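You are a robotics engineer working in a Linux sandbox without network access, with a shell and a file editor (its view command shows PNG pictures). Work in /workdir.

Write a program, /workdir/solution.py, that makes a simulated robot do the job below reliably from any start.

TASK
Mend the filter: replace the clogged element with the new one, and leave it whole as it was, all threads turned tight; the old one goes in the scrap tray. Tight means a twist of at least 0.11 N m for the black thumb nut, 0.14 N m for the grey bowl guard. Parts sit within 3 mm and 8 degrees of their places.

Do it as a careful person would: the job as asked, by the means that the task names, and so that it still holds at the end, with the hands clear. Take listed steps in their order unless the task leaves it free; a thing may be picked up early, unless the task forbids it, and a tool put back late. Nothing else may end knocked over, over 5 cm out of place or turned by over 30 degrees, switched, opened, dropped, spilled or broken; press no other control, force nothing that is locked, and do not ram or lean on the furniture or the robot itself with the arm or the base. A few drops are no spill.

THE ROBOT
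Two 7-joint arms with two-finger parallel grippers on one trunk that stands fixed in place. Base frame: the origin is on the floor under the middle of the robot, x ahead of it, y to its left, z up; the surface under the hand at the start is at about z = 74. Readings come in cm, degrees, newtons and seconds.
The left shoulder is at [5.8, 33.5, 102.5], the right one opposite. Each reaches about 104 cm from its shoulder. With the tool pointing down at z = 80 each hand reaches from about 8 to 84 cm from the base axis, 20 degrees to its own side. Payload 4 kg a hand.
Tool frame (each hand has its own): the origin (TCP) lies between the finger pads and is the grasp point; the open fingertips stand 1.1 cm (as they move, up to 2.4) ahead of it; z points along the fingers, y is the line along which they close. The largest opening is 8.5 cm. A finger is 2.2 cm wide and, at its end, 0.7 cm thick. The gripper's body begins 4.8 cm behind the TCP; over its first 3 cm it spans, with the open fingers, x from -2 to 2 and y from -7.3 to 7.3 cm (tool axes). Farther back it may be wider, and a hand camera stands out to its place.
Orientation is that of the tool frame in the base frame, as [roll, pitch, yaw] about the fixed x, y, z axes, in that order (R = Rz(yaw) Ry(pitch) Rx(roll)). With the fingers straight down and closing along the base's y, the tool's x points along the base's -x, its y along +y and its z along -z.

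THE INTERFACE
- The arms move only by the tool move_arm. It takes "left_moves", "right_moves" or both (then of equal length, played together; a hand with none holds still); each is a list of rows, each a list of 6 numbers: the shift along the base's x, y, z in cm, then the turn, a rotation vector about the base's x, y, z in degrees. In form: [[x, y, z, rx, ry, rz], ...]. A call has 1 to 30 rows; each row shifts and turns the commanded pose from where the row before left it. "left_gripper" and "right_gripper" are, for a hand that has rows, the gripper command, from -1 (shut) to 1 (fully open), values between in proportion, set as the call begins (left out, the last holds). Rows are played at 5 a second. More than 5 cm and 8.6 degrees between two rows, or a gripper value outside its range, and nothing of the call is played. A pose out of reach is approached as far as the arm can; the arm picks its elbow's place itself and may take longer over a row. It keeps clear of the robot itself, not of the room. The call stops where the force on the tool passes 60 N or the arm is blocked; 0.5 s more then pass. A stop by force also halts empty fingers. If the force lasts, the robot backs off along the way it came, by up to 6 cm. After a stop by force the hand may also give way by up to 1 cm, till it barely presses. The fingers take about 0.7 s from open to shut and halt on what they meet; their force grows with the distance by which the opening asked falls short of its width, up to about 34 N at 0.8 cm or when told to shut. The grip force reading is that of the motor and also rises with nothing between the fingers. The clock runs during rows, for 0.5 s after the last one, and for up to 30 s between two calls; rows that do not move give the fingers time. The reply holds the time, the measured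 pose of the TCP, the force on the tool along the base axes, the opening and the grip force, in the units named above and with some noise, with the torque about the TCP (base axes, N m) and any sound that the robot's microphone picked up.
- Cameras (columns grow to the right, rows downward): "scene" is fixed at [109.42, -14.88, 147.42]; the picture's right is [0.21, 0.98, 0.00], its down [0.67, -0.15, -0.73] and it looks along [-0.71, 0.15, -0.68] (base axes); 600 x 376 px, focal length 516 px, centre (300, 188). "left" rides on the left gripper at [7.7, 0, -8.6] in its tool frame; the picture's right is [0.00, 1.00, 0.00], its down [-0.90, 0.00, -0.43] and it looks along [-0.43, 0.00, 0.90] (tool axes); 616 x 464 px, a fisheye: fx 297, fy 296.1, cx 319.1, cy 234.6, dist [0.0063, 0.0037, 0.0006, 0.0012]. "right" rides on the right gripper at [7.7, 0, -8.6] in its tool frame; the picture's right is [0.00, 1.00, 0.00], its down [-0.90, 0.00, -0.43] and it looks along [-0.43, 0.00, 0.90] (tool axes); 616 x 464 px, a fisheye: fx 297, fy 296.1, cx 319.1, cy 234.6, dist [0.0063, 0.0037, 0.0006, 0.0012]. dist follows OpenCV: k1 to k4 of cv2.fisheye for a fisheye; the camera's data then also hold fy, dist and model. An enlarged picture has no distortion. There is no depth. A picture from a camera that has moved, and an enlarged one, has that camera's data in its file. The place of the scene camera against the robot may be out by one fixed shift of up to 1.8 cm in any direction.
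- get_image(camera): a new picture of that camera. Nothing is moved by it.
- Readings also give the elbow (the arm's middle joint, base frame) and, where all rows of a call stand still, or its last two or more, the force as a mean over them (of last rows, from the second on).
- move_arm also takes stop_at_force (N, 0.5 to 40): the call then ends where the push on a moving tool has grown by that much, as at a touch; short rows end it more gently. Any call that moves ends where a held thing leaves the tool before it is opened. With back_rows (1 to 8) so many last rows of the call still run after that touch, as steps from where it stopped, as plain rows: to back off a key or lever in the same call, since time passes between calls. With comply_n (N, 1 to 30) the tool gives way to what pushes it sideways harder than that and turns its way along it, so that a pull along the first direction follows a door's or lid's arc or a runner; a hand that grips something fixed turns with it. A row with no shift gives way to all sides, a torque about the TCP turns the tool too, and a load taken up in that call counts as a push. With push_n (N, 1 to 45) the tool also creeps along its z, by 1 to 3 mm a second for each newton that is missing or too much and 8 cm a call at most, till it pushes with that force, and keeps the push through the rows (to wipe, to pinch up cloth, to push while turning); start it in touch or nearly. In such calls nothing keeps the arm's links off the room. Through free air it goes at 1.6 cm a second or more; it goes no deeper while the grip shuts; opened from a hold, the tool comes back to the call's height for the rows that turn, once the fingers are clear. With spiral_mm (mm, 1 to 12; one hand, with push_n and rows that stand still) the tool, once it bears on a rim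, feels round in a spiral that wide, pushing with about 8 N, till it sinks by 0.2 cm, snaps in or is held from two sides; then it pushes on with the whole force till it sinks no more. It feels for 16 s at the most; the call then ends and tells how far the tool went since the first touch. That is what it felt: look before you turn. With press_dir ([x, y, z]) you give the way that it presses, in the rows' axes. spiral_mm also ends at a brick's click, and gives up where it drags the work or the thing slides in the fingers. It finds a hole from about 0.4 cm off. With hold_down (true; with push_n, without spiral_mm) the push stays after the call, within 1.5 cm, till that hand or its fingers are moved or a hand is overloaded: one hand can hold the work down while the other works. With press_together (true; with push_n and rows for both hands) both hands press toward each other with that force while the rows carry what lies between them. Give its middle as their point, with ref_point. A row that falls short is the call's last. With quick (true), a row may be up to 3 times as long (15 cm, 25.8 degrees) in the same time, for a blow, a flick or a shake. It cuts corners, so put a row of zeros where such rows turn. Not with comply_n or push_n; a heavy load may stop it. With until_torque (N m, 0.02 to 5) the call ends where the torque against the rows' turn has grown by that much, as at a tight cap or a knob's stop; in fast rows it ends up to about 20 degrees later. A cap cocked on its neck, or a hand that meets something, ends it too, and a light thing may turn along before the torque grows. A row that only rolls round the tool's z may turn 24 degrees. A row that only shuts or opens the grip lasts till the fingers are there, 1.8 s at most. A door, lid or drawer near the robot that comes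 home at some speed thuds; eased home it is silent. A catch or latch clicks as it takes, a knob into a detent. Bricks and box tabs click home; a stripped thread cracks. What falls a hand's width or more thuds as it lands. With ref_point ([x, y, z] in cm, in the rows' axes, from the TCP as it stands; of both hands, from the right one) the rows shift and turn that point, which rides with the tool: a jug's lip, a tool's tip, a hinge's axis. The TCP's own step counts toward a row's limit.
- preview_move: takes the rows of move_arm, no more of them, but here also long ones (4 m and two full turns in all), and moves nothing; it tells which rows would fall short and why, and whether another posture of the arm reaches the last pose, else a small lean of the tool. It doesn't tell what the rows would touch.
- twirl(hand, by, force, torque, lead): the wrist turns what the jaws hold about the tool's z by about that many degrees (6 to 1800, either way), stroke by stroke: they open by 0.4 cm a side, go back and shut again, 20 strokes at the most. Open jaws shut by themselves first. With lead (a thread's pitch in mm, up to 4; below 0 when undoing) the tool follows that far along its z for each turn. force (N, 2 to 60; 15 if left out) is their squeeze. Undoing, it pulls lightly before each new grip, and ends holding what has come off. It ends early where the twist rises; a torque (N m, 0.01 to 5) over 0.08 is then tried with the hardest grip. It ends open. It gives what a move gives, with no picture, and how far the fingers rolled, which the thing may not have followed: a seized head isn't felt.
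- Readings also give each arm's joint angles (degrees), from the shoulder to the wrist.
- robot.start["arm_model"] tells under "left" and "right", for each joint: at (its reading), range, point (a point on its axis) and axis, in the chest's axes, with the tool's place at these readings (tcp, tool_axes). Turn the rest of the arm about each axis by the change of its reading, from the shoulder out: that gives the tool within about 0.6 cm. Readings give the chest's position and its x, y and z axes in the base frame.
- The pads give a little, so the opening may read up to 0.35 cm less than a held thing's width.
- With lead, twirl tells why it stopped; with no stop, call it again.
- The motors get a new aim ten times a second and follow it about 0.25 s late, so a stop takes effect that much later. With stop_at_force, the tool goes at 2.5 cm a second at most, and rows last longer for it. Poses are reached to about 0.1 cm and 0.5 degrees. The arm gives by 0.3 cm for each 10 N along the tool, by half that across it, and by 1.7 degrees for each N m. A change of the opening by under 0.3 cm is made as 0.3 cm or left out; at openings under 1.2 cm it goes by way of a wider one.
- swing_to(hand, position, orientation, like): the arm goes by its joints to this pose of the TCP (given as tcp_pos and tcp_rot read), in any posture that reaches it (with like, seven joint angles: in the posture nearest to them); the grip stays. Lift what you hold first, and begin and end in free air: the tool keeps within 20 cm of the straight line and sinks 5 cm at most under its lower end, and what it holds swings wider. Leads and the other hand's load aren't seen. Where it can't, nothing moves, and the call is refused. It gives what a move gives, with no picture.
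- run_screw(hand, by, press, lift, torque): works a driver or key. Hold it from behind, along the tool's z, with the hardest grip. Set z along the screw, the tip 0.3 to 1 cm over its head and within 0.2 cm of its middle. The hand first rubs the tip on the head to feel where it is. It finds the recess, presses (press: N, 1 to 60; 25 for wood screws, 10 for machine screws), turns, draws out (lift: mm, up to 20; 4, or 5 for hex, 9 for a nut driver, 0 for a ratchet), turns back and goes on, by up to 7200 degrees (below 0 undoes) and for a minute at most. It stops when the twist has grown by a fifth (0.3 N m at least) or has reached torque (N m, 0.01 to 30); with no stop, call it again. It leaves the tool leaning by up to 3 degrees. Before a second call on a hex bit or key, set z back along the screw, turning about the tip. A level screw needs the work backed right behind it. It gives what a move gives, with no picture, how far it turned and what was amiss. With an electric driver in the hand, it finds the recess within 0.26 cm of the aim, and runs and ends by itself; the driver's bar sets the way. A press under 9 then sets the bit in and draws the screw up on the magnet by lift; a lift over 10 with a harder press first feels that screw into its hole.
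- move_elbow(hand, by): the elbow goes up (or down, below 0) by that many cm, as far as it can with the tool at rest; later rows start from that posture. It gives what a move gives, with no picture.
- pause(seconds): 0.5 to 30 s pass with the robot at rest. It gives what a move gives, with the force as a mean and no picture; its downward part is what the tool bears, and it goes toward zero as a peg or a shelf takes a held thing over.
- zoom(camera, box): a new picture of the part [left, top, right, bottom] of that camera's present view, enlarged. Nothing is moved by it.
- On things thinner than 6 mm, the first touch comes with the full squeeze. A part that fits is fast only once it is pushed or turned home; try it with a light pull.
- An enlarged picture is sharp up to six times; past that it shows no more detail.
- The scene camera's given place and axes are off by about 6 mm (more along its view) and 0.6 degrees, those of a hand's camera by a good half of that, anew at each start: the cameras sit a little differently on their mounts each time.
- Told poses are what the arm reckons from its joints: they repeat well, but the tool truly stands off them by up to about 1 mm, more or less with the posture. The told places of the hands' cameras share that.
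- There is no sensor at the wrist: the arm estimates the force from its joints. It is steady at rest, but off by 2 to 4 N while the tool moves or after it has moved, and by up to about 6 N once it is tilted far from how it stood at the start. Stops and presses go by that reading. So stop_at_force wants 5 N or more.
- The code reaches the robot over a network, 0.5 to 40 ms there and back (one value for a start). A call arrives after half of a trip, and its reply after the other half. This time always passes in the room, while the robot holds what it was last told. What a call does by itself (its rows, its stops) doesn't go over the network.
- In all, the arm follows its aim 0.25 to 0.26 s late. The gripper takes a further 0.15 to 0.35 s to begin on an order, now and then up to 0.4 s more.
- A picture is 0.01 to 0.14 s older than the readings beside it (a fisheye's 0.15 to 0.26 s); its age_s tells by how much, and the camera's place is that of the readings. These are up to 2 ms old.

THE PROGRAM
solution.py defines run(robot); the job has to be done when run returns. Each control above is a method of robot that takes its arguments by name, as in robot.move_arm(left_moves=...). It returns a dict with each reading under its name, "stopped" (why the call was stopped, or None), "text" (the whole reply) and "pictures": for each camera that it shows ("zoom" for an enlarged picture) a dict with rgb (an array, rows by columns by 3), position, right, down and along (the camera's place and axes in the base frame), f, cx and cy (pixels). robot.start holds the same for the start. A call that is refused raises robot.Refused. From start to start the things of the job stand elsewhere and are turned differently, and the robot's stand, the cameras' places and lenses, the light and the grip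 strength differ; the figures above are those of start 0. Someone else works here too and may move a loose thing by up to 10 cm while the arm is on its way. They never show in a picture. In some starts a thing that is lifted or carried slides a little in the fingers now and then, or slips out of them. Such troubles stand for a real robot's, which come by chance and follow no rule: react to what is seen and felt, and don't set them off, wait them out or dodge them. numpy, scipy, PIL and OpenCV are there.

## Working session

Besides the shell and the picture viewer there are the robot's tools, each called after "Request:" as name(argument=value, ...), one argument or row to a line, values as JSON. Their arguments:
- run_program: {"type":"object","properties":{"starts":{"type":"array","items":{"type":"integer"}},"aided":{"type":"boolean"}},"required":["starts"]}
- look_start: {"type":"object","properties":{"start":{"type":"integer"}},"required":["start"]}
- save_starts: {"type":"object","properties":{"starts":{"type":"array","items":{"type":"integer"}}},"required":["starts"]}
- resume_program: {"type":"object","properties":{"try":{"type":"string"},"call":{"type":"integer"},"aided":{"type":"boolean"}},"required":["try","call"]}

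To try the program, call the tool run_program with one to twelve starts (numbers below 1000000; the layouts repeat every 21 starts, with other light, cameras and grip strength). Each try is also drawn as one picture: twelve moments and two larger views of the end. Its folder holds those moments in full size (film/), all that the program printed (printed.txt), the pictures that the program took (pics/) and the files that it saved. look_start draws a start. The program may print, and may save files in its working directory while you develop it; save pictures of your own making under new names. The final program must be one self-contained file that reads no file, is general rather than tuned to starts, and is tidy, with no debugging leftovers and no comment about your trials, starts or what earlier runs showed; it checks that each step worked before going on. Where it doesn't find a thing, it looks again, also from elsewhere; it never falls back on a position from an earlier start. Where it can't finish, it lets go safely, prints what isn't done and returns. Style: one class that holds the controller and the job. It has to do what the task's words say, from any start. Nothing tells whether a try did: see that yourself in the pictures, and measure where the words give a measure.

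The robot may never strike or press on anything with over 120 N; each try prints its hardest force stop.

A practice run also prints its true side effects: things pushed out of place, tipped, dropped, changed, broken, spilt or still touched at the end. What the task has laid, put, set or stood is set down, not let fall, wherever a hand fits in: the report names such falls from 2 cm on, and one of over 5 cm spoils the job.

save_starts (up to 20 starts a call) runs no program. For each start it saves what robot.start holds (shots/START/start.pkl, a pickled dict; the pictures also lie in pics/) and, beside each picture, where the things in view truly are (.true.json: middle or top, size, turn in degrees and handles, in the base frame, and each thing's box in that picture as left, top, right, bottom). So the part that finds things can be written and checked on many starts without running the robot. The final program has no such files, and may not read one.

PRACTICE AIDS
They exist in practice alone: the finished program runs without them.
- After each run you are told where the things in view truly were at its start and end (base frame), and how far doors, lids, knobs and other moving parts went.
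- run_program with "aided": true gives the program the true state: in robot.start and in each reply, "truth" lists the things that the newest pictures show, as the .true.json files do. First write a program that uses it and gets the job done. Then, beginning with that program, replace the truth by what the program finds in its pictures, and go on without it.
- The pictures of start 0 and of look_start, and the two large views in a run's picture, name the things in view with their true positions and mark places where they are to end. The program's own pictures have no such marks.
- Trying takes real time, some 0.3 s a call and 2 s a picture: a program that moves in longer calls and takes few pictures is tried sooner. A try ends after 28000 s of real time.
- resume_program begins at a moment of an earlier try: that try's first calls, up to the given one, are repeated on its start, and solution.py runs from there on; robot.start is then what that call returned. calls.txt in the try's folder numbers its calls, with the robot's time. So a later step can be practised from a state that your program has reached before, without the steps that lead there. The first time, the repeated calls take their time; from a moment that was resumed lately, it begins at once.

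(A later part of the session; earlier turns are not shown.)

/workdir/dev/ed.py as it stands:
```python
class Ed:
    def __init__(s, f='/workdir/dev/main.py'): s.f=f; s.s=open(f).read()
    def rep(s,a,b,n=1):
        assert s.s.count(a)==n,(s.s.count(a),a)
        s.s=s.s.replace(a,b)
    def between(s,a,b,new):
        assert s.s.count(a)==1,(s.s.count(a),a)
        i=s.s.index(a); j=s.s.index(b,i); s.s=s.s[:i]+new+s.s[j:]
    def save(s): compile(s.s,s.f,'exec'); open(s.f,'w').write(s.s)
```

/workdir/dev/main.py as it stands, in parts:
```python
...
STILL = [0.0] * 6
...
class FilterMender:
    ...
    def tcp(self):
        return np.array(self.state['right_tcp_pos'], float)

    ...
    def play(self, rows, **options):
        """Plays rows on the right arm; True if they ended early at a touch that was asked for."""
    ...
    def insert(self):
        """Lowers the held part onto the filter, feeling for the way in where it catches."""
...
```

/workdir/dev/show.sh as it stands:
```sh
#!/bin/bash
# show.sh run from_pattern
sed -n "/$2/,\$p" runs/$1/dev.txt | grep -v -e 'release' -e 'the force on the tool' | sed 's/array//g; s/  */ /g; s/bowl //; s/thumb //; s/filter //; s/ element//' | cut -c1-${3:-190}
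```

Request:
run_program(
  starts=[29,34,42,43],
  aided=true,
)

```text
start 29: the program ran to its end; ended at 875 s after 463 calls; force stops 0; side effects: none; picture: runs/026_start29/film.png
truly, at the start (base frame, cm): new element middle [76.0, -9.7, 75.6], turned -39.0 degrees; clear filter cover middle [65.8, -7.8, 83.0], turned -45.0 degrees; grey bowl guard middle [65.8, -7.8, 82.7], turned -45.0 degrees; clogged element middle [65.8, -7.8, 81.4], turned -45.0 degrees; scrap tray top [53.0, 9.2, 74.4], turned -45.0 degrees; scrap tray middle [53.0, 9.2, 75.4], turned -45.0 degrees
truly, at the end (base frame, cm): new element middle [65.8, -7.8, 81.4], turned -55.0 degrees; clear filter cover middle [65.8, -7.7, 83.0], turned -44.0 degrees; black thumb nut middle [65.8, -7.8, 84.5], turned -131.0 degrees; grey bowl guard middle [65.8, -7.8, 82.7], turned -27.0 degrees; clogged element middle [52.9, 9.3, 76.0], turned -87.0 degrees; scrap tray top [53.0, 9.2, 74.4], turned -45.0 degrees; leaflet middle [80.6, 12.4, 87.3], turned -44.0 degrees; scrap tray middle [53.0, 9.2, 75.4], turned -45.0 degrees
589 Trying to fit the thumb nut: it does not get tight, as when it is upside down.
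875 Done: the new element is in, the threads are tight, the old element is in the tray.

start 34: the program ran to its end; ended at 869 s after 484 calls; force stops 0; side effects: none; picture: runs/026_start34/film.png
truly, at the start (base frame, cm): new element middle [76.4, -21.1, 75.6], turned 169.0 degrees; clear filter cover middle [65.8, -7.8, 83.0], turned -45.0 degrees; grey bowl guard middle [65.8, -7.8, 82.7], turned -45.0 degrees; clogged element middle [65.8, -7.8, 81.4], turned -45.0 degrees; scrap tray top [53.0, 9.2, 74.4], turned -45.0 degrees; scrap tray middle [53.0, 9.2, 75.4], turned -45.0 degrees
truly, at the end (base frame, cm): new element middle [65.8, -7.8, 81.4], turned 167.0 degrees; clear filter cover middle [65.8, -7.9, 83.0], turned -46.0 degrees; black thumb nut middle [65.8, -7.8, 84.5], turned -68.0 degrees; grey bowl guard middle [65.8, -7.8, 82.7], turned -25.0 degrees; clogged element middle [52.8, 9.0, 76.0], turned -98.0 degrees; scrap tray top [53.0, 9.2, 74.4], turned -45.0 degrees; leaflet middle [81.4, 4.2, 87.3], turned -46.0 degrees; scrap tray middle [53.0, 9.2, 75.4], turned -45.0 degrees
576 Trying to fit the thumb nut: it does not get tight, as when it is upside down.
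869 Done: the new element is in, the threads are tight, the old element is in the tray.

start 42: the program ran to its end; ended at 861 s after 467 calls; force stops 0; side effects: none; picture: runs/026_start42/film.png
truly, at the start (base frame, cm): new element middle [56.9, -4.9, 75.6], turned 168.0 degrees; clear filter cover middle [57.0, 6.0, 83.0], turned 0.0 degrees; grey bowl guard middle [57.0, 6.0, 82.7], turned 0.0 degrees; clogged element middle [57.0, 6.0, 81.4], turned 0.0 degrees; scrap tray top [36.0, 9.0, 74.4], turned 0.0 degrees; leaflet middle [57.7, 28.2, 87.3], turned 3.0 degrees; scrap tray middle [36.0, 9.0, 75.4], turned 0.0 degrees
truly, at the end (base frame, cm): new element middle [57.0, 6.0, 81.4], turned 155.0 degrees; clear filter cover middle [57.0, 6.0, 83.0], turned -1.0 degrees; black thumb nut middle [57.0, 6.0, 84.5], turned -83.0 degrees; grey bowl guard middle [57.0, 6.0, 82.7], turned 16.0 degrees; clogged element middle [36.1, 9.0, 76.0], turned -21.0 degrees; scrap tray top [36.0, 9.0, 74.4], turned 0.0 degrees; leaflet middle [57.7, 28.2, 87.3], turned 3.0 degrees; scrap tray middle [36.0, 9.0, 75.4], turned 0.0 degrees
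586 Trying to fit the thumb nut: it does not get tight, as when it is upside down.
861 Done: the new element is in, the threads are tight, the old element is in the tray.

start 43: the program ran to its end; ended at 842 s after 452 calls; force stops 0; side effects: none; picture: runs/026_start43/film.png
truly, at the start (base frame, cm): new element middle [76.7, -11.7, 75.6], turned 25.0 degrees; clear filter cover middle [62.2, -4.3, 83.0], turned -45.0 degrees; grey bowl guard middle [62.2, -4.3, 82.7], turned -45.0 degrees; clogged element middle [62.2, -4.3, 81.4], turned -45.0 degrees; scrap tray top [49.5, 12.7, 74.4], turned -45.0 degrees; scrap tray middle [49.5, 12.7, 75.4], turned -45.0 degrees; leaflet middle [75.0, 14.5, 87.3], turned -42.0 degrees
truly, at the end (base frame, cm): new element middle [62.3, -4.2, 81.4], turned 20.0 degrees; clear filter cover middle [62.2, -4.3, 83.0], turned -45.0 degrees; black thumb nut middle [62.2, -4.3, 84.5], turned 85.0 degrees; grey bowl guard middle [62.2, -4.3, 82.7], turned -24.0 degrees; clogged element middle [49.4, 12.6, 76.0], turned -124.0 degrees; scrap tray top [49.5, 12.7, 74.4], turned -45.0 degrees; leaflet middle [75.0, 14.5, 87.3], turned -42.0 degrees; scrap tray middle [49.5, 12.7, 75.4], turned -45.0 degrees
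558 Trying to fit the thumb nut: it does not get tight, as when it is upside down.
842 Done: the new element is in, the threads are tight, the old element is in the tray.
```

```bash
cd /workdir; dev/show.sh 026_start29 "untwist" 170 | grep -n -e untwist -e 'nut' -e cannot -e '##' -e sink | tail -42
```

```text
53: 327.2 sink [65.72 -7.85 83.03] 25.42 0 0.9 -> 0.01 [ 9 61 -37 50 33 77 -13] 
56: 334.5 inspect nut [62.2 2.59 74.03] -> [62.34 2.44 74.91 0. 0. 1. ] (([0.54, 0.89]), [([62.4, 2.5, 74.6], 0, -28.0)]) 
57: 334.5 best_posture nut f .. -> [92.09 0. ] 
58: 338.9 measure nut [62.34 2.44 74.31] -> [62.3 2.56 74.12] 
59: 343.1 take_hold nut [62.3 2.51 74.03] 0 -> None (([-0.01, 0. , 2.53]), 2.29, 30.6) 
60: 348.1 sink [65.72 -7.85 84.53] 92.09 0 0.9 -> -0.01 [ 6 63 -49 48 43 82 49] 
61: 352.0 measure nut [65.72 -7.85 84.23] -> [65.7 -7.77 84.62] 
62: 352.0 find_on_nut -> [65.7 -7.85 84.49] ('gap', ([-0.02, -0. , 0.56])) 
64: 354.2 measure nut [65.72 -7.85 84.23] -> [65.71 -7.77 84.63] 
65: 354.2 find_on_nut -> [65.71 -7.85 84.5 ] ('gap', ([-0.01, -0. , 0.57])) 
66: 354.2 best_posture nut f .. -> [112.68 -60. ] 
67: 363.5 take_hold nut [66.18 -8.95 86.4 ] 65 -> None (([-0.76, 0. , 2.8 ]), 2.25, 30.9) 
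68: 373.1 sink [ 71.72 -17.85 74.03] 87.76 65 3 -> 0.04 [-31 98 -77 45 18 69 97] 
69: 375.6 turn_nut_round -> None 
70: 375.6 find_on_nut -> None 
71: 380.6 inspect nut [ 71.75 -17.95 74.03] -> [ 71.69 -18.76 74.97 0. 0. 1. ] (([0.62, 0.9 ]), [([71.8, -18.7, 74.6], 180, 44.0)]) 
72: 380.6 best_posture nut f .. -> [87. 0.] 
73: 383.7 measure nut [ 71.69 -18.76 74.37] -> [ 71.75 -18.74 74.12] 
74: 390.2 take_hold nut [ 71.75 -18.8 74.03] 0 -> None (([-0.03, 0. , 2.46]), 2.25, 30.8) 
75: 397.2 sink [65.72 -7.85 84.53] 87.0 0 0.9 -> -0.58 [ 7 62 -47 50 41 80 45] 
76: 401.1 measure nut [65.72 -7.85 84.23] -> [65.72 -7.86 83.95] 
77: 401.1 find_on_nut -> [65.72 -7.85 83.97] ('gap', ([-0. , 0. , 0.04])) 
78: 560.5 best_posture nut f .. -> [-82.32 -60. ] 
79: 572.9 take_hold nut [65.56 -6.66 85.83] 65 -> None (([-0.8 , 0. , 2.86]), 2.25, 30.3) 
80: 586.2 sink [ 71.72 -17.85 74.03] 72.76 65 3 -> 0.02 [-37 86 -52 70 -17 41 112] 
81: 588.9 turn_nut_round -> None 
82: 588.9 tighten nut [65.72 -7.85 83.97] RAISED RuntimeError('it does not get tight, as when it is upside down')
83: 588.9 ## Trying to fit the nut: it does not get tight, as when it is upside down.
84: 592.4 find_on_nut -> None 
85: 597.1 inspect nut [ 71.61 -17.84 74.03] -> [ 71.39 -18.78 74.98 0. 0. 1. ] (([0.59, 0.9 ]), [([71.4, -18.8, 74.6], 0, -122.0)]) 
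86: 597.1 best_posture nut f .. -> [72.04 0. ] 
87: 600.3 measure nut [ 71.39 -18.78 74.38] -> [ 71.3 -18.74 74.16] 
88: 606.6 take_hold nut [ 71.27 -18.81 74.03] 0 -> None (([ 0.02, -0. , 2.6 ]), 2.25, 30.9) 
89: 614.5 sink [65.72 -7.85 84.53] 72.04 0 0.9 -> 0.01 [ 17 56 -13 49 11 75 44] 
90: 618.3 measure nut [65.72 -7.85 84.23] -> [65.72 -7.8 84.55] 
91: 618.3 find_on_nut -> [65.71 -7.84 84.49] ('gap', ([-0.01, 0. , 0.56])) 
92: 749.9 tighten nut [65.71 -7.84 84.49] -> None (([65.71, -7.88, 86.5 ]), 42.0, 2) 
93: 752.4 measure nut [65.72 -7.85 84.23] -> [65.71 -7.78 83.98] 
94: 752.4 find_on_nut -> [65.69 -7.83 83.89] ('gap', ([-0.03, 0.02, -0.04])) 
100: 775.9 sink [65.72 -7.85 78.63] 58.17 0 0.9 -> 0.0 [25 56 5 52 -4 71 37] 
108: 805.5 sink [65.72 -7.85 79.19] 58.15 0 0.9 -> 0.02 [24 55 4 51 -4 73 37] 
114: 875.4 ## Done: the new is in, the threads are tight, the old element is in the tray.
```

```bash
cd /workdir && cp dev/main.py dev/main_026.py && cat dev/main.py dev/log.py > solution.py
```

```text
(no output)
```

Request:
run_program(
  starts=[100,101,102,103,104,105,106,107,108,109,110,111],
)

```text
start 100: the program ran to its end; ended at 592 s after 346 calls; force stops 0; side effects: none; picture: runs/027_start100/film.png
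truly, at the start (base frame, cm): new element middle [67.6, -24.4, 75.6], turned 178.0 degrees; clear filter cover middle [65.8, -7.8, 83.0], turned -45.0 degrees; grey bowl guard middle [65.8, -7.8, 82.7], turned -45.0 degrees; clogged element middle [65.8, -7.8, 81.4], turned -45.0 degrees; scrap tray top [53.0, 9.2, 74.4], turned -45.0 degrees; scrap tray middle [53.0, 9.2, 75.4], turned -45.0 degrees; leaflet middle [78.3, 12.4, 87.3], turned -40.0 degrees
truly, at the end (base frame, cm): new element middle [65.7, -7.8, 81.4], turned 179.0 degrees; clear filter cover middle [65.7, -7.8, 83.0], turned -41.0 degrees; black thumb nut middle [65.8, -7.8, 84.5], turned -36.0 degrees; grey bowl guard middle [65.8, -7.8, 82.7], turned -24.0 degrees; clogged element middle [52.9, 9.2, 76.0], turned -47.0 degrees; scrap tray top [53.0, 9.2, 74.4], turned -45.0 degrees; leaflet middle [78.3, 12.4, 87.3], turned -40.0 degrees; scrap tray middle [53.0, 9.2, 75.4], turned -45.0 degrees
592 Done: the new element is in, the threads are tight, the old element is in the tray.

start 101: the program ran to its end; ended at 625 s after 358 calls; force stops 0; side effects: none; picture: runs/027_start101/film.png
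truly, at the start (base frame, cm): new element middle [68.7, -8.4, 75.6], turned 23.0 degrees; clear filter cover middle [65.8, -14.8, 83.0], turned -45.0 degrees; grey bowl guard middle [65.8, -14.8, 82.7], turned -45.0 degrees; clogged element middle [65.8, -14.8, 81.4], turned -45.0 degrees; scrap tray top [62.3, -26.4, 74.4], turned 137.0 degrees
truly, at the end (base frame, cm): new element middle [65.7, -14.9, 81.4], turned 22.0 degrees; clear filter cover middle [65.7, -14.9, 83.0], turned -52.0 degrees; black thumb nut middle [65.8, -14.8, 84.5], turned -95.0 degrees; grey bowl guard middle [65.8, -14.8, 82.7], turned -27.0 degrees; clogged element middle [62.2, -26.5, 76.0], turned -53.0 degrees; scrap tray top [62.3, -26.4, 74.4], turned 137.0 degrees; scrap tray middle [62.3, -26.4, 75.4], turned 137.0 degrees; leaflet middle [82.4, 1.0, 87.3], turned -41.0 degrees
625 Done: the new element is in, the threads are tight, the old element is in the tray.

start 102: the program ran to its end; ended at 614 s after 370 calls; force stops 0; side effects: none; picture: runs/027_start102/film.png
truly, at the start (base frame, cm): new element middle [69.9, -14.3, 75.6], turned 30.0 degrees; blue baffle middle [58.7, -0.7, 83.4], turned -45.0 degrees; clear filter cover middle [58.7, -0.7, 83.0], turned -45.0 degrees; grey bowl guard middle [58.7, -0.7, 82.7], turned -45.0 degrees; clogged element middle [58.7, -0.7, 81.4], turned -45.0 degrees; scrap tray top [46.0, 16.3, 74.4], turned -45.0 degrees; scrap tray middle [46.0, 16.3, 75.4], turned -45.0 degrees; leaflet middle [71.0, 16.7, 87.3], turned -46.0 degrees
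truly, at the end (base frame, cm): new element middle [58.7, -0.7, 81.4], turned 30.0 degrees; blue baffle middle [58.6, -0.7, 83.4], turned -61.0 degrees; clear filter cover middle [58.7, -0.7, 83.0], turned -46.0 degrees; black thumb nut middle [58.7, -0.7, 84.5], turned -53.0 degrees; grey bowl guard middle [58.7, -0.7, 82.7], turned -24.0 degrees; clogged element middle [45.8, 16.4, 76.0], turned -83.0 degrees; scrap tray top [46.0, 16.3, 74.4], turned -45.0 degrees; leaflet middle [71.0, 16.7, 87.3], turned -46.0 degrees; scrap tray middle [46.0, 16.3, 75.4], turned -45.0 degrees
614 Done: the new element is in, the threads are tight, the old element is in the tray.

start 103: the program ran to its end; ended at 749 s after 451 calls; force stops 0; side effects: none; picture: runs/027_start103/film.png
truly, at the start (base frame, cm): new element middle [49.0, 4.6, 75.6], turned -49.0 degrees; clear filter cover middle [57.0, -4.0, 83.0], turned 0.0 degrees; black thumb nut middle [57.0, -4.0, 84.5], turned 0.0 degrees; grey bowl guard middle [57.0, -4.0, 82.7], turned 0.0 degrees; clogged element middle [57.0, -4.0, 81.4], turned 0.0 degrees; scrap tray top [36.0, -1.0, 74.4], turned 0.0 degrees; leaflet middle [52.6, 20.3, 87.3], turned 3.0 degrees; scrap tray middle [36.0, -1.0, 75.4], turned 0.0 degrees; black transformer middle [54.7, 50.1, 85.6], turned 90.0 degrees
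truly, at the end (base frame, cm): new element middle [57.1, -4.0, 81.4], turned -49.0 degrees; clear filter cover middle [57.0, -4.0, 83.0], turned 0.0 degrees; black thumb nut middle [57.0, -4.0, 84.5], turned 27.0 degrees; grey bowl guard middle [57.0, -4.0, 82.7], turned 115.0 degrees; clogged element middle [35.8, -0.9, 76.0], turned -21.0 degrees; scrap tray top [36.0, -1.0, 74.4], turned 0.0 degrees; leaflet middle [52.6, 20.3, 87.3], turned 3.0 degrees; scrap tray middle [36.0, -1.0, 75.4], turned 0.0 degrees
562 Trying to fit the bowl guard: it is no longer where it was seen.
586 Trying to fit the bowl guard: it slipped out of the fingers.
749 Done: the new element is in, the threads are tight, the old element is in the tray.

start 104: the program ran to its end; ended at 623 s after 371 calls; force stops 0; side effects: none; picture: runs/027_start104/film.png
truly, at the start (base frame, cm): new element middle [70.9, -20.3, 75.6], turned -177.0 degrees; clear filter cover middle [62.2, -4.3, 83.0], turned -45.0 degrees; grey bowl guard middle [62.2, -4.3, 82.7], turned -45.0 degrees; clogged element middle [62.2, -4.3, 81.4], turned -45.0 degrees; scrap tray top [49.5, 12.7, 74.4], turned -45.0 degrees; scrap tray middle [49.5, 12.7, 75.4], turned -45.0 degrees; leaflet middle [73.8, 14.9, 87.3], turned -50.0 degrees
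truly, at the end (base frame, cm): new element middle [62.3, -4.3, 81.4], turned -177.0 degrees; clear filter cover middle [62.2, -4.2, 83.0], turned -45.0 degrees; black thumb nut middle [62.2, -4.3, 84.5], turned -25.0 degrees; grey bowl guard middle [62.2, -4.3, 82.7], turned -140.0 degrees; clogged element middle [49.4, 12.8, 76.0], turned -82.0 degrees; scrap tray top [49.5, 12.7, 74.4], turned -45.0 degrees; leaflet middle [73.8, 14.9, 87.3], turned -50.0 degrees; scrap tray middle [49.5, 12.7, 75.4], turned -45.0 degrees
623 Done: the new element is in, the threads are tight, the old element is in the tray.

start 105: the program ran to its end; ended at 617 s after 370 calls; force stops 0; side effects: none; picture: runs/027_start105/film.png
truly, at the start (base frame, cm): new element middle [56.9, -4.9, 75.6], turned 168.0 degrees; clear filter cover middle [57.0, 6.0, 83.0], turned 0.0 degrees; grey bowl guard middle [57.0, 6.0, 82.7], turned 0.0 degrees; clogged element middle [57.0, 6.0, 81.4], turned 0.0 degrees; scrap tray top [36.0, 9.0, 74.4], turned 0.0 degrees; leaflet middle [57.7, 28.2, 87.3], turned 3.0 degrees; scrap tray middle [36.0, 9.0, 75.4], turned 0.0 degrees
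truly, at the end (base frame, cm): new element middle [57.1, 6.1, 81.4], turned 168.0 degrees; clear filter cover middle [57.0, 6.1, 83.0], turned -2.0 degrees; black thumb nut middle [57.0, 6.0, 84.5], turned 33.0 degrees; grey bowl guard middle [57.0, 6.0, 82.7], turned 14.0 degrees; clogged element middle [35.8, 9.1, 76.0], turned -17.0 degrees; scrap tray top [36.0, 9.0, 74.4], turned 0.0 degrees; leaflet middle [57.7, 28.2, 87.3], turned 3.0 degrees; scrap tray middle [36.0, 9.0, 75.4], turned 0.0 degrees
616 Done: the new element is in, the threads are tight, the old element is in the tray.

start 106: the program ran to its end; ended at 598 s after 360 calls; force stops 0; side effects: none; picture: runs/027_start106/film.png
truly, at the start (base frame, cm): new element middle [76.7, -11.7, 75.6], turned 25.0 degrees; blue baffle middle [62.2, -4.3, 83.4], turned -45.0 degrees; clear filter cover middle [62.2, -4.3, 83.0], turned -45.0 degrees; grey bowl guard middle [62.2, -4.3, 82.7], turned -45.0 degrees; clogged element middle [62.2, -4.3, 81.4], turned -45.0 degrees; scrap tray top [49.5, 12.7, 74.4], turned -45.0 degrees; scrap tray middle [49.5, 12.7, 75.4], turned -45.0 degrees; leaflet middle [75.0, 14.5, 87.3], turned -42.0 degrees
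truly, at the end (base frame, cm): new element middle [62.2, -4.3, 81.4], turned 24.0 degrees; blue baffle middle [62.3, -4.3, 83.4], turned -65.0 degrees; clear filter cover middle [62.2, -4.3, 83.0], turned -46.0 degrees; black thumb nut middle [62.2, -4.3, 84.5], turned -27.0 degrees; grey bowl guard middle [62.2, -4.3, 82.7], turned -24.0 degrees; clogged element middle [49.2, 12.7, 76.0], turned -105.0 degrees; scrap tray top [49.5, 12.7, 74.4], turned -45.0 degrees; leaflet middle [75.0, 14.5, 87.3], turned -42.0 degrees; scrap tray middle [49.5, 12.7, 75.4], turned -45.0 degrees
598 Done: the new element is in, the threads are tight, the old element is in the tray.

start 107: the simulator could not run this start; take another

start 108: the program ran to its end; ended at 610 s after 362 calls; force stops 0; side effects: none; picture: runs/027_start108/film.png
truly, at the start (base frame, cm): new element middle [57.4, -10.5, 75.6], turned -70.0 degrees; clear filter cover middle [62.2, 2.8, 83.0], turned -45.0 degrees; grey bowl guard middle [62.2, 2.8, 82.7], turned -45.0 degrees; clogged element middle [62.2, 2.8, 81.4], turned -45.0 degrees; scrap tray top [49.5, 19.8, 74.4], turned -45.0 degrees; scrap tray middle [49.5, 19.8, 75.4], turned -45.0 degrees
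truly, at the end (base frame, cm): new element middle [62.3, 2.8, 81.4], turned -69.0 degrees; blue baffle middle [62.3, 2.8, 83.4], turned -42.0 degrees; clear filter cover middle [62.2, 2.9, 83.0], turned -50.0 degrees; black thumb nut middle [62.2, 2.8, 84.5], turned -18.0 degrees; grey bowl guard middle [62.2, 2.8, 82.7], turned -25.0 degrees; clogged element middle [49.5, 19.9, 76.0], turned -16.0 degrees; scrap tray top [49.5, 19.8, 74.4], turned -45.0 degrees; leaflet middle [79.8, 17.6, 87.3], turned -39.0 degrees; scrap tray middle [49.5, 19.8, 75.4], turned -45.0 degrees
610 Done: the new element is in, the threads are tight, the old element is in the tray.

start 109: the simulator could not run this start; take another

start 110: the program ran to its end; ended at 620 s after 350 calls; force stops 0; side effects: none; picture: runs/027_start110/film.png
truly, at the start (base frame, cm): new element middle [65.5, -23.0, 75.6], turned -77.0 degrees; clear filter cover middle [65.8, -7.8, 83.0], turned -45.0 degrees; grey bowl guard middle [65.8, -7.8, 82.7], turned -45.0 degrees; clogged element middle [65.8, -7.8, 81.4], turned -45.0 degrees; scrap tray top [53.0, 9.2, 74.4], turned -45.0 degrees; scrap tray middle [53.0, 9.2, 75.4], turned -45.0 degrees
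truly, at the end (base frame, cm): new element middle [65.8, -7.9, 81.4], turned -76.0 degrees; clear filter cover middle [65.7, -7.8, 83.0], turned -43.0 degrees; black thumb nut middle [65.8, -7.8, 84.5], turned -57.0 degrees; grey bowl guard middle [65.8, -7.8, 82.7], turned -25.0 degrees; clogged element middle [52.9, 9.3, 76.0], turned -61.0 degrees; scrap tray top [53.0, 9.2, 74.4], turned -45.0 degrees; leaflet middle [82.1, 9.6, 87.3], turned -42.0 degrees; scrap tray middle [53.0, 9.2, 75.4], turned -45.0 degrees
620 Done: the new element is in, the threads are tight, the old element is in the tray.

start 111: the simulator could not run this start; take another
```

```bash
cd /workdir; ls runs | grep 027; for r in 103 104 105; do echo == $r; grep -e 'guard' -e sink runs/027_start$r/dev.txt | sed 's/array//g; s/  */ /g' | cut -c1-200 | tail -14; done; tail -12 runs/027_start104/calls.txt | cut -c1-250
```

```text
027_start100
027_start101
027_start102
027_start103
027_start104
027_start105
027_start106
027_start108
027_start110
== 103
 625.1 best_posture bowl guard f .. -> [-59. -30.] 
 638.1 take_hold bowl guard [ 60.64 -15.09 76.82] 60 -> None (([-5.5 , 0. , 4.24]), 4.76, 39.1) 
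 652.7 sink [ 52.01 -16.01 74.02] 65.68 60 3 -> 0.21 [-54 79 -63 121 -77 -1 172] 
 655.1 turn_over bowl guard [ 62.65 -18.43 76.82] [ 0.52 -0.86 0. ] -> None [-52 65 -60 123 -70 7 155] 
 660.0 inspect bowl guard [ 51.97 -15.98 74.02] -> [ 52.06 -16.06 77.77 0. 0. 1. ] (([0.34, 0.92]), []) 
 660.0 best_posture bowl guard f .. -> [80.6 0. ] 
 663.0 measure bowl guard [ 52.06 -16.06 73.87] -> [ 52.03 -16.09 73.88] 
 670.6 take_hold bowl guard [ 52.04 -16.01 74.02] 0 -> None (([ 0.06, -0. , 6.76]), 4.76, 39.2) 
 681.1 sink [57.01 -4.01 79.18] 80.6 0 0.9 -> 0.14 [34 46 10 70 -8 63 57] 
 684.9 measure bowl guard [57.01 -4.01 79.08] -> [56.98 -4.01 79.14] 
 684.9 find_on_filter bowl guard -> [56.98 -4. 79.16] ('gap', ([-0.03, 0. , 0.38])) 
 745.0 tighten bowl guard [56.98 -4. 79.16] -> None (([57.02, -4.09, 85.7 ]), 32.0, 2) 
 747.8 measure bowl guard [57.01 -4.01 79.08] -> [56.99 -3.99 78.73] 
 747.8 find_on_filter bowl guard -> [56.98 -4. 78.71] ('gap', ([-0.02, 0. , -0.07])) 
== 104
 334.1 sink [62.23 -4.38 83.04] 67.79 0 0.9 -> 0.0 [ 15 57 -30 56 26 72 26] 
 358.8 sink [62.23 -4.38 84.54] 112.05 0 0.9 -> -0.04 [ 12 57 -38 54 33 76 68] 
 522.8 sink [62.23 -4.38 78.64] -11.52 0 0.9 -> 0.03 [ 32 53 13 57 -12 70 -31] 
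 526.6 find_on_filter bowl guard -> None 
 530.8 inspect bowl guard [49.26 -4.45 74.04] -> [49.32 -4.43 77.63 0. 0. 1. ] (([0.34, 0.89]), []) 
 530.8 best_posture bowl guard f .. -> [-11.16 0. ] 
 533.8 measure bowl guard [49.32 -4.43 73.73] -> [49.17 -4.45 73.92] 
 541.1 take_hold bowl guard [49.24 -4.47 74.04] 0 -> None (([0.04, 0. , 6.85]), 4.76, 30.6) 
 550.9 sink [62.23 -4.38 79.2 ] -11.16 0 0.9 -> 0.01 [ 32 52 12 58 -10 69 -31] 
 554.7 measure bowl guard [62.23 -4.38 79.1 ] -> [62.28 -4.39 79.2 ] 
 554.7 find_on_filter bowl guard -> [62.23 -4.37 79.13] ('gap', ([0. , 0.01, 0.33])) 
 618.5 tighten bowl guard [62.23 -4.37 79.13] -> None (([62.29, -4.27, 85.64]), 42.0, 2) 
 621.3 measure bowl guard [62.23 -4.38 79.1 ] -> [62.22 -4.44 78.68] 
 621.3 find_on_filter bowl guard -> [62.24 -4.38 78.77] ('gap', ([ 0.01, -0. , -0.03])) 
== 105
 316.5 sink [57.03 6.01 83.03] 146.72 0 0.9 -> 0.0 [ 20 62 -48 52 42 78 88] 
 345.9 sink [57.03 6.01 84.53] -72.13 0 0.9 -> 0.0 [ 34 54 -7 52 6 73 -113] 
 517.8 sink [57.03 6.01 78.63] 81.59 0 0.9 -> -0.01 [39 55 4 54 -4 70 46] 
 521.6 find_on_filter bowl guard -> None 
 525.9 inspect bowl guard [46.02 -1.51 74.03] -> [45.94 -1.45 77.66 0. 0. 1. ] (([0.31, 0.9 ]), []) 
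 525.9 best_posture bowl guard f .. -> [83.71 0. ] 
 528.8 measure bowl guard [45.94 -1.45 73.76] -> [46.03 -1.57 73.94] 
 534.7 take_hold bowl guard [46.04 -1.51 74.03] 0 -> None (([-0.01, -0. , 6.83]), 4.76, 28.2) 
 544.5 sink [57.03 6.01 79.19] 83.71 0 0.9 -> 0.01 [38 54 4 53 -3 71 48] 
 548.2 measure bowl guard [57.03 6.01 79.09] -> [57.07 5.99 79.18] 
 548.2 find_on_filter bowl guard -> [57.07 6. 79.2 ] ('gap', ([ 0.04, -0.01, 0.41])) 
 612.5 tighten bowl guard [57.07 6. 79.2 ] -> None (([57.03, 6.13, 85.7 ]), 32.0, 2) 
 615.2 measure bowl guard [57.03 6.01 79.09] -> [57.03 6.02 78.76] 
 615.2 find_on_filter bowl guard -> [57.03 6.01 78.75] ('gap', ([ 0. , -0. , -0.04])) 
360 598.1 s move_arm
361 598.8 s move_arm
362 599.6 s move_arm
363 600.3 s move_arm
364 602.0 s move_arm
365 602.8 s move_arm
366 603.6 s move_arm
367 618.5 s twirl
368 619.8 s move_arm
369 621.3 s move_arm
370 621.3 s zoom
371 622.6 s move_arm
```

View /workdir/runs/027_start104/film.png

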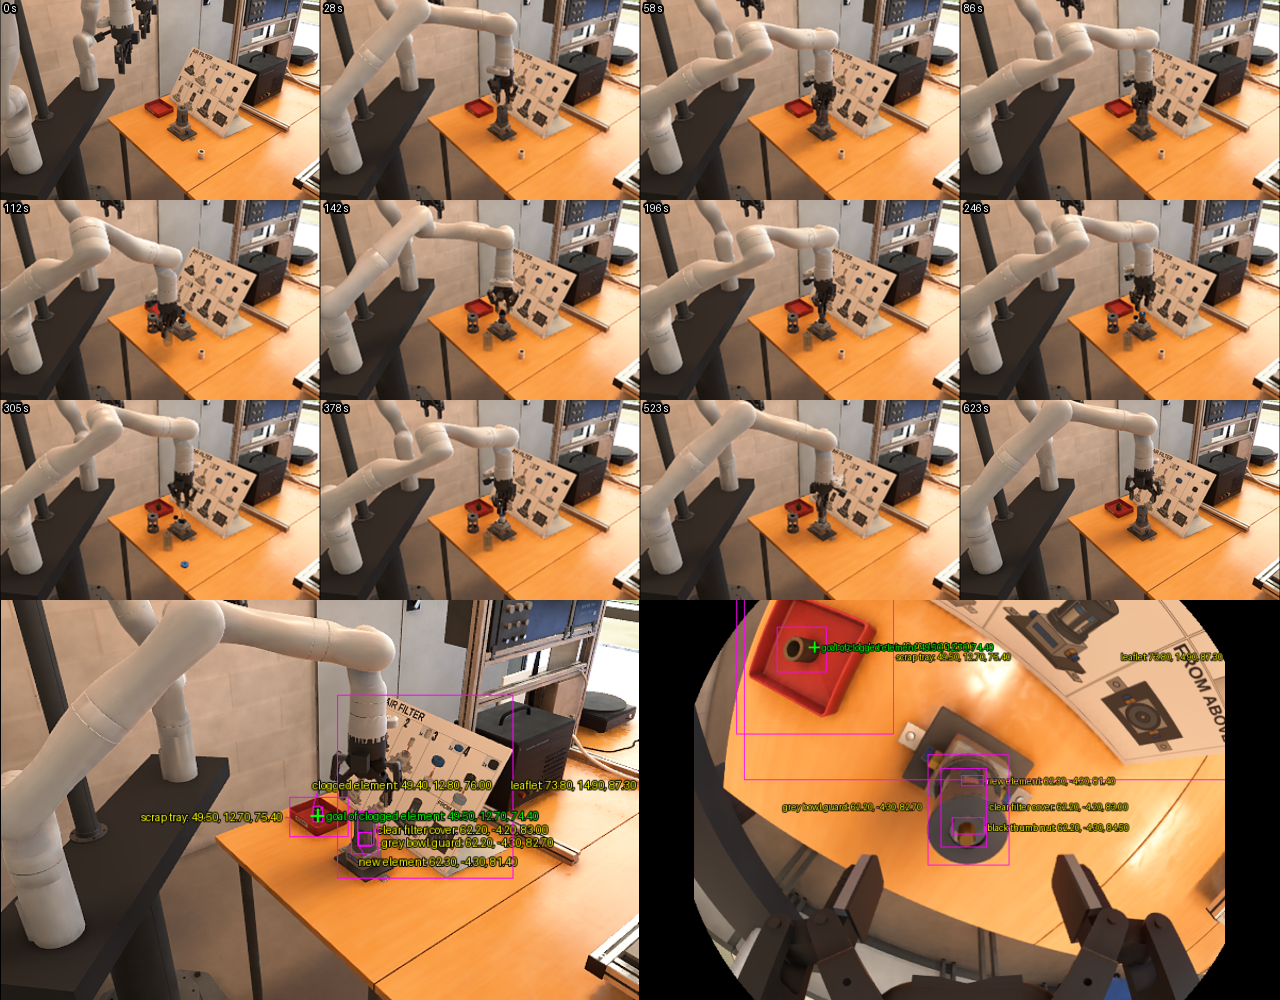

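```bash
cd /workdir && for r in 100 101 102 103 104 105 106 108 110; do echo == $r $(grep -e 'find_filter' runs/027_start$r/dev.txt | wc -l) $(grep ' sink' runs/027_start$r/dev.txt | head -1 | cut -c1-70) '|' $(grep -e 'best_posture bowl' runs/027_start$r/dev.txt | tail -1| cut -c30-) '|' $(grep ' sink' runs/027_start$r/dev.txt | tail -1 | cut -c1-70); done; grep -h -A3 "twirl" runs/027_start104/calls.txt | head; ls runs/027_start104 | head -20
```

```text
== 100 1 78.9 sink [52.78 -7.76 74.08] 148.65 0 3 -> -0.11 [ 0 59 -56 85 | d f .. -> [13.57 0. ] | 525.3 sink [65.78 -7.76 79.24] 13.57 0 0.9 -> 0.04 [26 55 9 51 -8 73
== 101 1 89.0 sink [ 52.75 -14.89 74.08] 141.19 0 3 -> -0.07 [-10 57 -58 9 | d f .. -> [21.08 0. ] | 556.5 sink [ 65.75 -14.89 79.24] 21.08 0 0.9 -> 0.03 [16 52 0 58 0
== 102 1 76.9 sink [45.66 -0.68 74.03] 159.77 0 3 -> -0.04 [ 8 57 -57 90 | d f .. -> [-20.2 0. ] | 541.8 sink [58.66 -0.68 79.19] -20.2 0 0.9 -> 0.03 [ 41 51 21 61 -
== 103 1 77.3 sink [ 52.01 -16.01 74.02] 155.68 0 3 -> -0.07 [-11 56 -57 9 | d f .. -> [80.6 0. ] | 681.1 sink [57.01 -4.01 79.18] 80.6 0 0.9 -> 0.14 [34 46 10 70 -8 63
== 104 1 93.8 sink [49.23 -4.38 74.04] 153.94 0 3 -> -0.13 [ 4 56 -53 88 | d f .. -> [-11.16 0. ] | 550.9 sink [62.23 -4.38 79.2 ] -11.16 0 0.9 -> 0.01 [ 32 52 12 58
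== 105 1 77.1 sink [46.03 -1.49 74.03] 158.61 0 3 -> -0.05 [ 9 54 -52 90 | d f .. -> [83.71 0. ] | 544.5 sink [57.03 6.01 79.19] 83.71 0 0.9 -> 0.01 [38 54 4 53 -3 71
== 106 1 77.0 sink [49.23 -4.3 74.06] 153.98 0 3 -> -0.1 [ 3 58 -57 88 5 | d f .. -> [-26.11 0. ] | 526.2 sink [62.23 -4.3 79.22] -26.11 0 0.9 -> 0.01 [ 35 53 20 57
== 108 1 78.5 sink [49.24 2.85 74.04] 160.04 0 3 -> -0.1 [ 14 59 -51 78 4 | d f .. -> [85. 0.] | 538.1 sink [62.24 2.85 79.2 ] 85.0 0 0.9 -> 0.0 [35 58 8 44 -7 76 5
== 110 1 79.8 sink [52.88 -7.94 74.19] 148.3 0 3 -> -0.32 [ 1 56 -50 85 4 | d f .. -> [-16.58 0. ] | 548.0 sink [65.88 -7.94 79.35] -16.58 0 0.9 -> 0.05 [ 25 55 6 51
291 495.4 s twirl
292 496.5 s move_arm
293 498.0 s move_arm
294 498.0 s zoom
--
367 618.5 s twirl
368 619.8 s move_arm
369 621.3 s move_arm
370 621.3 s zoom
calls.txt
dev.txt
film
film.png
pics
pics.json
printed.txt
solution.py
```

```bash
cd /workdir && for r in runs/02[2-7]*; do echo $r $(grep -h ' calibrate' $r/dev.txt | sed 's/array//g; s/  */ /g' | cut -c1-120) $(grep -h -B1 ' calibrate' $r/dev.txt | head -1 | sed 's/  */ /g' | cut -c1-70); done; grep -h "find_on_filter.*gap" runs/027_start110/dev.txt | sed 's/array//g; s/  */ /g'
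```

```text
runs/022_start21 26.4 calibrate -> .. (([57. , 6.04, 74.03]), ([ 7.7 , -0.28, -8.48]), ([ 0.1 , -0.29, 0.04])) 25.6 stop [57.04 5.98 88.92] [-1.4, -0.1, 3.1] 3.0 the force on the t
runs/022_start22 26.2 calibrate -> .. (([62.22, -4.22, 74.02]), ([ 7.76, -0.2 , -9.45]), ([0.3 , 0.72, 0.03])) 25.5 stop [62.23 -4.26 88.91] [0.1, 0.5, 1.5] 2.99 the force on the t
runs/022_start23 26.5 calibrate -> .. (([56.95, -3.96, 74.06]), ([ 7.85, -0.13, -8.91]), ([-0.13, -0.33, -0. ])) 25.8 stop [56.89 -4.02 88.95] [-1.6, 1.6, 1.7] 3.04 the force on the
runs/022_start24 26.9 calibrate -> .. (([62.23, 2.82, 74.04]), ([ 7.86, 0.15, -8.77]), ([-0.03, -0.47, -0.04])) 26.1 stop [62.26 2.82 88.93] [-0.1, 1.6, 1.0] 3.05 the force on the t
runs/022_start25 26.3 calibrate -> .. (([58.68, -0.8 , 74.07]), ([ 8.47, 0.31, -9.19]), ([-0.17, -0.3 , -0.01])) 25.6 stop [58.66 -0.78 88.96] [0.7, 2.0, 3.0] 3.04 the force on the t
runs/022_start26 26.7 calibrate -> .. (([65.74, -7.75, 74.05]), ([ 7.49, 0.08, -8.71]), ([-0.16, -0.21, -0.03])) 26.0 stop [65.78 -7.7 88.94] [-0.9, 1.2, 2.1] 3.04 the force on the t
runs/022_start27 27.2 calibrate -> .. (([62.25, -4.27, 74.01]), ([ 7.57, 0.11, -8.72]), ([-0.28, -0.33, -0. ])) 26.4 stop [62.28 -4.29 88.9 ] [-0.8, -2.3, 2.4] 3.0 the force on the
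runs/022_start28 25.9 calibrate -> .. (([65.81, -0.7 , 74.03]), ([ 7.58, 0.12, -7.74]), ([ 0. , -0.18, -0.02])) 25.2 stop [65.86 -0.76 88.92] [-0.7, 1.6, 1.8] 2.97 the force on the
runs/022_start29
runs/022_start30 26.3 calibrate -> .. (([62.03, 1.03, 74.04]), ([ 7.86, 0.25, -8.83]), ([ 0.1 , -0.29, -0.05])) 25.6 stop [61.98 0.99 88.93] [-0.2, -1.7, 0.2] 3.01 the force on the
runs/023_start29 8.4 calibrate RAISED RuntimeError('the hand does not get to its place') 6.6 find_filter -> ..
runs/023_start31 26.7 calibrate -> .. (([57. , -3.99, 73.99]), ([ 8.12, 0.06, -8.77]), ([-0.14, -0.4 , 0.01])) 25.8 stop [57.05 -4. 88.88] [0.5, 0.9, 3.0] 3.04 the force on the too
runs/023_start32 26.4 calibrate -> .. (([62.21, -4.27, 74.01]), ([ 7.59, 0.09, -8.65]), ([ 0.25, 0.04, -0. ])) 25.5 stop [62.18 -4.31 88.9 ] [-0.2, -0.7, 4.0] 3.04 the force on the
runs/023_start33 26.2 calibrate -> .. (([62.25, 2.79, 74.04]), ([ 7.59, 0.07, -8.52]), ([-0.24, -0.01, -0.03])) 25.3 stop [62.29 2.81 88.93] [-2.8, -0.8, 2.7] 2.95 the force on the
runs/023_start34 7.9 calibrate RAISED RuntimeError('the hand does not get to its place') 6.8 find_filter -> ..
runs/023_start35 26.8 calibrate -> .. (([65.67, -0.77, 73.98]), ([ 7.78, -0.22, -8.23]), ([ 0.06, -0.25, 0.02])) 25.9 stop [65.69 -0.76 88.87] [-2.0, -0.3, 1.7] 3.04 the force on the
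runs/023_start36 25.8 calibrate -> .. (([62.26, 2.76, 74.04]), ([ 7.4 , 0.27, -8.86]), ([ 0.08, 0.06, -0.01])) 24.9 stop [62.28 2.78 88.93] [-2.1, 1.1, 0.1] 3.04 the force on the t
runs/023_start37 26.7 calibrate -> .. (([65.74, -7.73, 73.97]), ([ 7.86, 0.22, -8.97]), ([ 0.21, 0.39, -0.03])) 25.8 stop [65.8 -7.77 88.86] [-0.2, -1.0, 1.9] 2.96 the force on the
runs/023_start38 27.6 calibrate -> .. (([ 65.75, -14.93, 74.02]), ([ 7.66, 0.37, -8.17]), ([ 0.46, 0.03, -0.04])) 26.7 stop [ 65.71 -14.93 88.91] [0.2, 0.1, 1.6] 3.04 the force on the
runs/023_start39 26.2 calibrate -> .. (([58.71, -0.73, 74.03]), ([ 7.85, -0.15, -8.4 ]), ([ 0.05, -0.11, 0.01])) 25.3 stop [58.74 -0.76 88.92] [-1.5, -2.4, -1.5] 3.0 the force on the
runs/023_start40 26.8 calibrate -> .. (([57.07, -4.01, 74.1 ]), ([ 7.98, -0.12, -9.17]), ([-0.02, -0.26, 0. ])) 25.8 stop [57.07 -4.05 88.99] [0.4, 0.0, 1.0] 3.04 the force on the t
runs/023_start41 27.4 calibrate -> .. (([62.23, -4.24, 74.04]), ([ 7.44, 0.03, -8.68]), ([ 0.24, -0.02, -0.01])) 26.4 stop [62.25 -4.21 88.93] [1.7, 0.2, 4.1] 3.05 the force on the t
runs/024_start29 26.5 calibrate RAISED RuntimeError('the guard was not felt') 12.5 measure bowl guard [65.44 -8.24 78.76] -> [65.75 -8.04 78.77]
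runs/024_start34 31.2 calibrate -> .. (([65.62, -7.84, 74.14]), ([ 7.71, 0.1 , -8.53]), ([0. , 0.1 , 0.06])) 29.7 stop [64.27 -7.88 89.03] [2.4, 1.0, 1.0] 3.0 the force on the to
runs/026_start29 35.7 calibrate -> .. (([65.72, -7.85, 74.03]), ([ 8.01, -0.03, -8.54]), ([-0.02, -0.32, -0.01])) 34.8 stop [65.8 -7.79 88.92] [0.5, -1.5, 2.7] 2.96 the force on the t
runs/026_start34 35.1 calibrate -> .. (([65.74, -7.8 , 74.02]), ([ 7.79, 0.2 , -8.45]), ([ 0.62, -0.53, -0.02])) 34.2 stop [65.74 -7.82 88.91] [1.1, -0.1, 0.6] 3.0 the force on the t
runs/026_start42 27.0 calibrate -> .. (([57.03, 6.01, 74.04]), ([ 7.73, 0.07, -8.28]), ([-0.48, -0.38, 0.01])) 26.0 stop [57.08 5.97 88.93] [-1.5, -0.7, 6.6] 3.04 the force on the
runs/026_start43 27.4 calibrate -> .. (([62.24, -4.23, 74.07]), ([ 7.56, -0.15, -8.21]), ([ 0.07, -0.54, 0.01])) 26.5 stop [62.21 -4.18 88.96] [-3.1, 0.4, 1.0] 2.97 the force on the
runs/027_start100 28.2 calibrate -> .. (([65.78, -7.76, 74.08]), ([ 7.6 , 0.16, -8.84]), ([-0.11, -0.06, -0.03])) 27.3 stop [65.81 -7.76 88.97] [-0.7, 0.2, 2.0] 2.99 the force on the
runs/027_start101 37.4 calibrate -> .. (([ 65.75, -14.89, 74.08]), ([ 7.95, -0.07, -8.7 ]), ([ 0.1 , -0.23, 0.02])) 36.5 stop [ 65.76 -14.91 88.97] [0.2, -0.5, 1.3] 3.0 the force on the
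runs/027_start102 27.6 calibrate -> .. (([58.66, -0.68, 74.03]), ([ 7.35, 0.16, -8.92]), ([-0.14, -0.28, -0.04])) 26.7 stop [58.75 -0.66 88.92] [-0.2, 0.4, 2.7] 3.04 the force on the
runs/027_start103 27.8 calibrate -> .. (([57.01, -4.01, 74.02]), ([ 7.26, -0.12, -8.19]), ([-0.16, 0.11, 0.04])) 26.9 stop [57.04 -4.03 88.91] [-1.0, 0.1, 3.5] 3.04 the force on the
runs/027_start104 27.6 calibrate -> .. (([62.23, -4.38, 74.04]), ([ 8.07, 0.12, -8.23]), ([ 0.15, 0.24, -0.01])) 26.6 stop [62.23 -4.38 88.93] [0.2, -0.2, 3.8] 3.0 the force on the t
runs/027_start105 27.6 calibrate -> .. (([57.03, 6.01, 74.03]), ([ 7.39, 0.08, -8.17]), ([0.01, 0.13, 0. ])) 26.6 stop [57.07 5.92 88.92] [1.0, 0.6, 2.4] 3.03 the force on the to
runs/027_start106 29.9 calibrate -> .. (([62.23, -4.3 , 74.06]), ([ 7.83, -0.43, -8.35]), ([ 0.06, -0.19, 0.06])) 29.0 stop [62.22 -4.25 88.95] [0.7, 0.2, 0.4] 2.99 the force on the t
runs/027_start108 27.9 calibrate -> .. (([62.24, 2.85, 74.04]), ([ 7.58, -0.32, -8.59]), ([-0.25, 0.12, 0.04])) 27.0 stop [62.19 2.85 88.93] [-0.3, -1.5, 3.0] 3.01 the force on the
runs/027_start110 28.0 calibrate -> .. (([65.88, -7.94, 74.19]), ([ 8.24, 0.37, -8.48]), ([ 0.22, -0.17, -0.05])) 27.1 stop [65.88 -7.98 89.08] [-0.6, -0.3, -0.1] 3.04 the force on th
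 32.6 find_on_filter bowl guard -> [65.88 -7.94 78.72] ('gap', ([ 0. , -0. , -0.23])) 
 86.3 find_on_filter filter cover -> [65.73 -7.82 78.79] ('gap', ([-0.16, 0.12, 0. ])) 
 104.6 find_on_filter thumb nut -> [65.87 -7.96 83.82] ('gap', ([-0.01, -0.02, -0.27])) 
 234.7 find_on_filter baffle -> [65.72 -7.81 83.19] ('gap', ([-0.17, 0.13, 0. ])) 
 255.8 find_on_filter clogged element -> [65.86 -7.82 79.99] ('gap', ([-0.02, 0.12, 0. ])) 
 297.0 find_on_filter new element -> [65.9 -7.88 79.99] ('gap', ([0.02, 0.07, 0. ])) 
 320.9 find_on_filter baffle -> [65.92 -7.82 83.19] ('gap', ([0.04, 0.12, 0. ])) 
 342.8 find_on_filter thumb nut -> [65.85 -7.94 84.42] ('gap', ([-0.03, 0. , 0.33])) 
 496.4 find_on_filter thumb nut -> [65.88 -7.95 83.86] ('gap', ([-0. , -0.01, -0.23])) 
 523.1 find_on_filter filter cover -> [65.99 -7.99 78.79] ('gap', ([ 0.11, -0.04, 0. ])) 
 551.6 find_on_filter bowl guard -> [65.89 -7.94 79.17] ('gap', ([0. , 0. , 0.22])) 
 618.2 find_on_filter bowl guard -> [65.88 -7.94 78.83] ('gap', ([-0. , 0. , -0.12])) 
```

```bash
cd /workdir && python3 - <<'E'
import sys; sys.path.insert(0,'dev')
from ed import Ed
e=Ed()
e.rep('''        self.bench = self.tcp[2] - tips
''','''        self.play([STILL] * 3, push_n=7)
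        self.bench = self.tcp[2] - tips
''')
e.save()
E
cat dev/main.py dev/log.py dev/x3.py > solution.py
```

```text
(no output)
```

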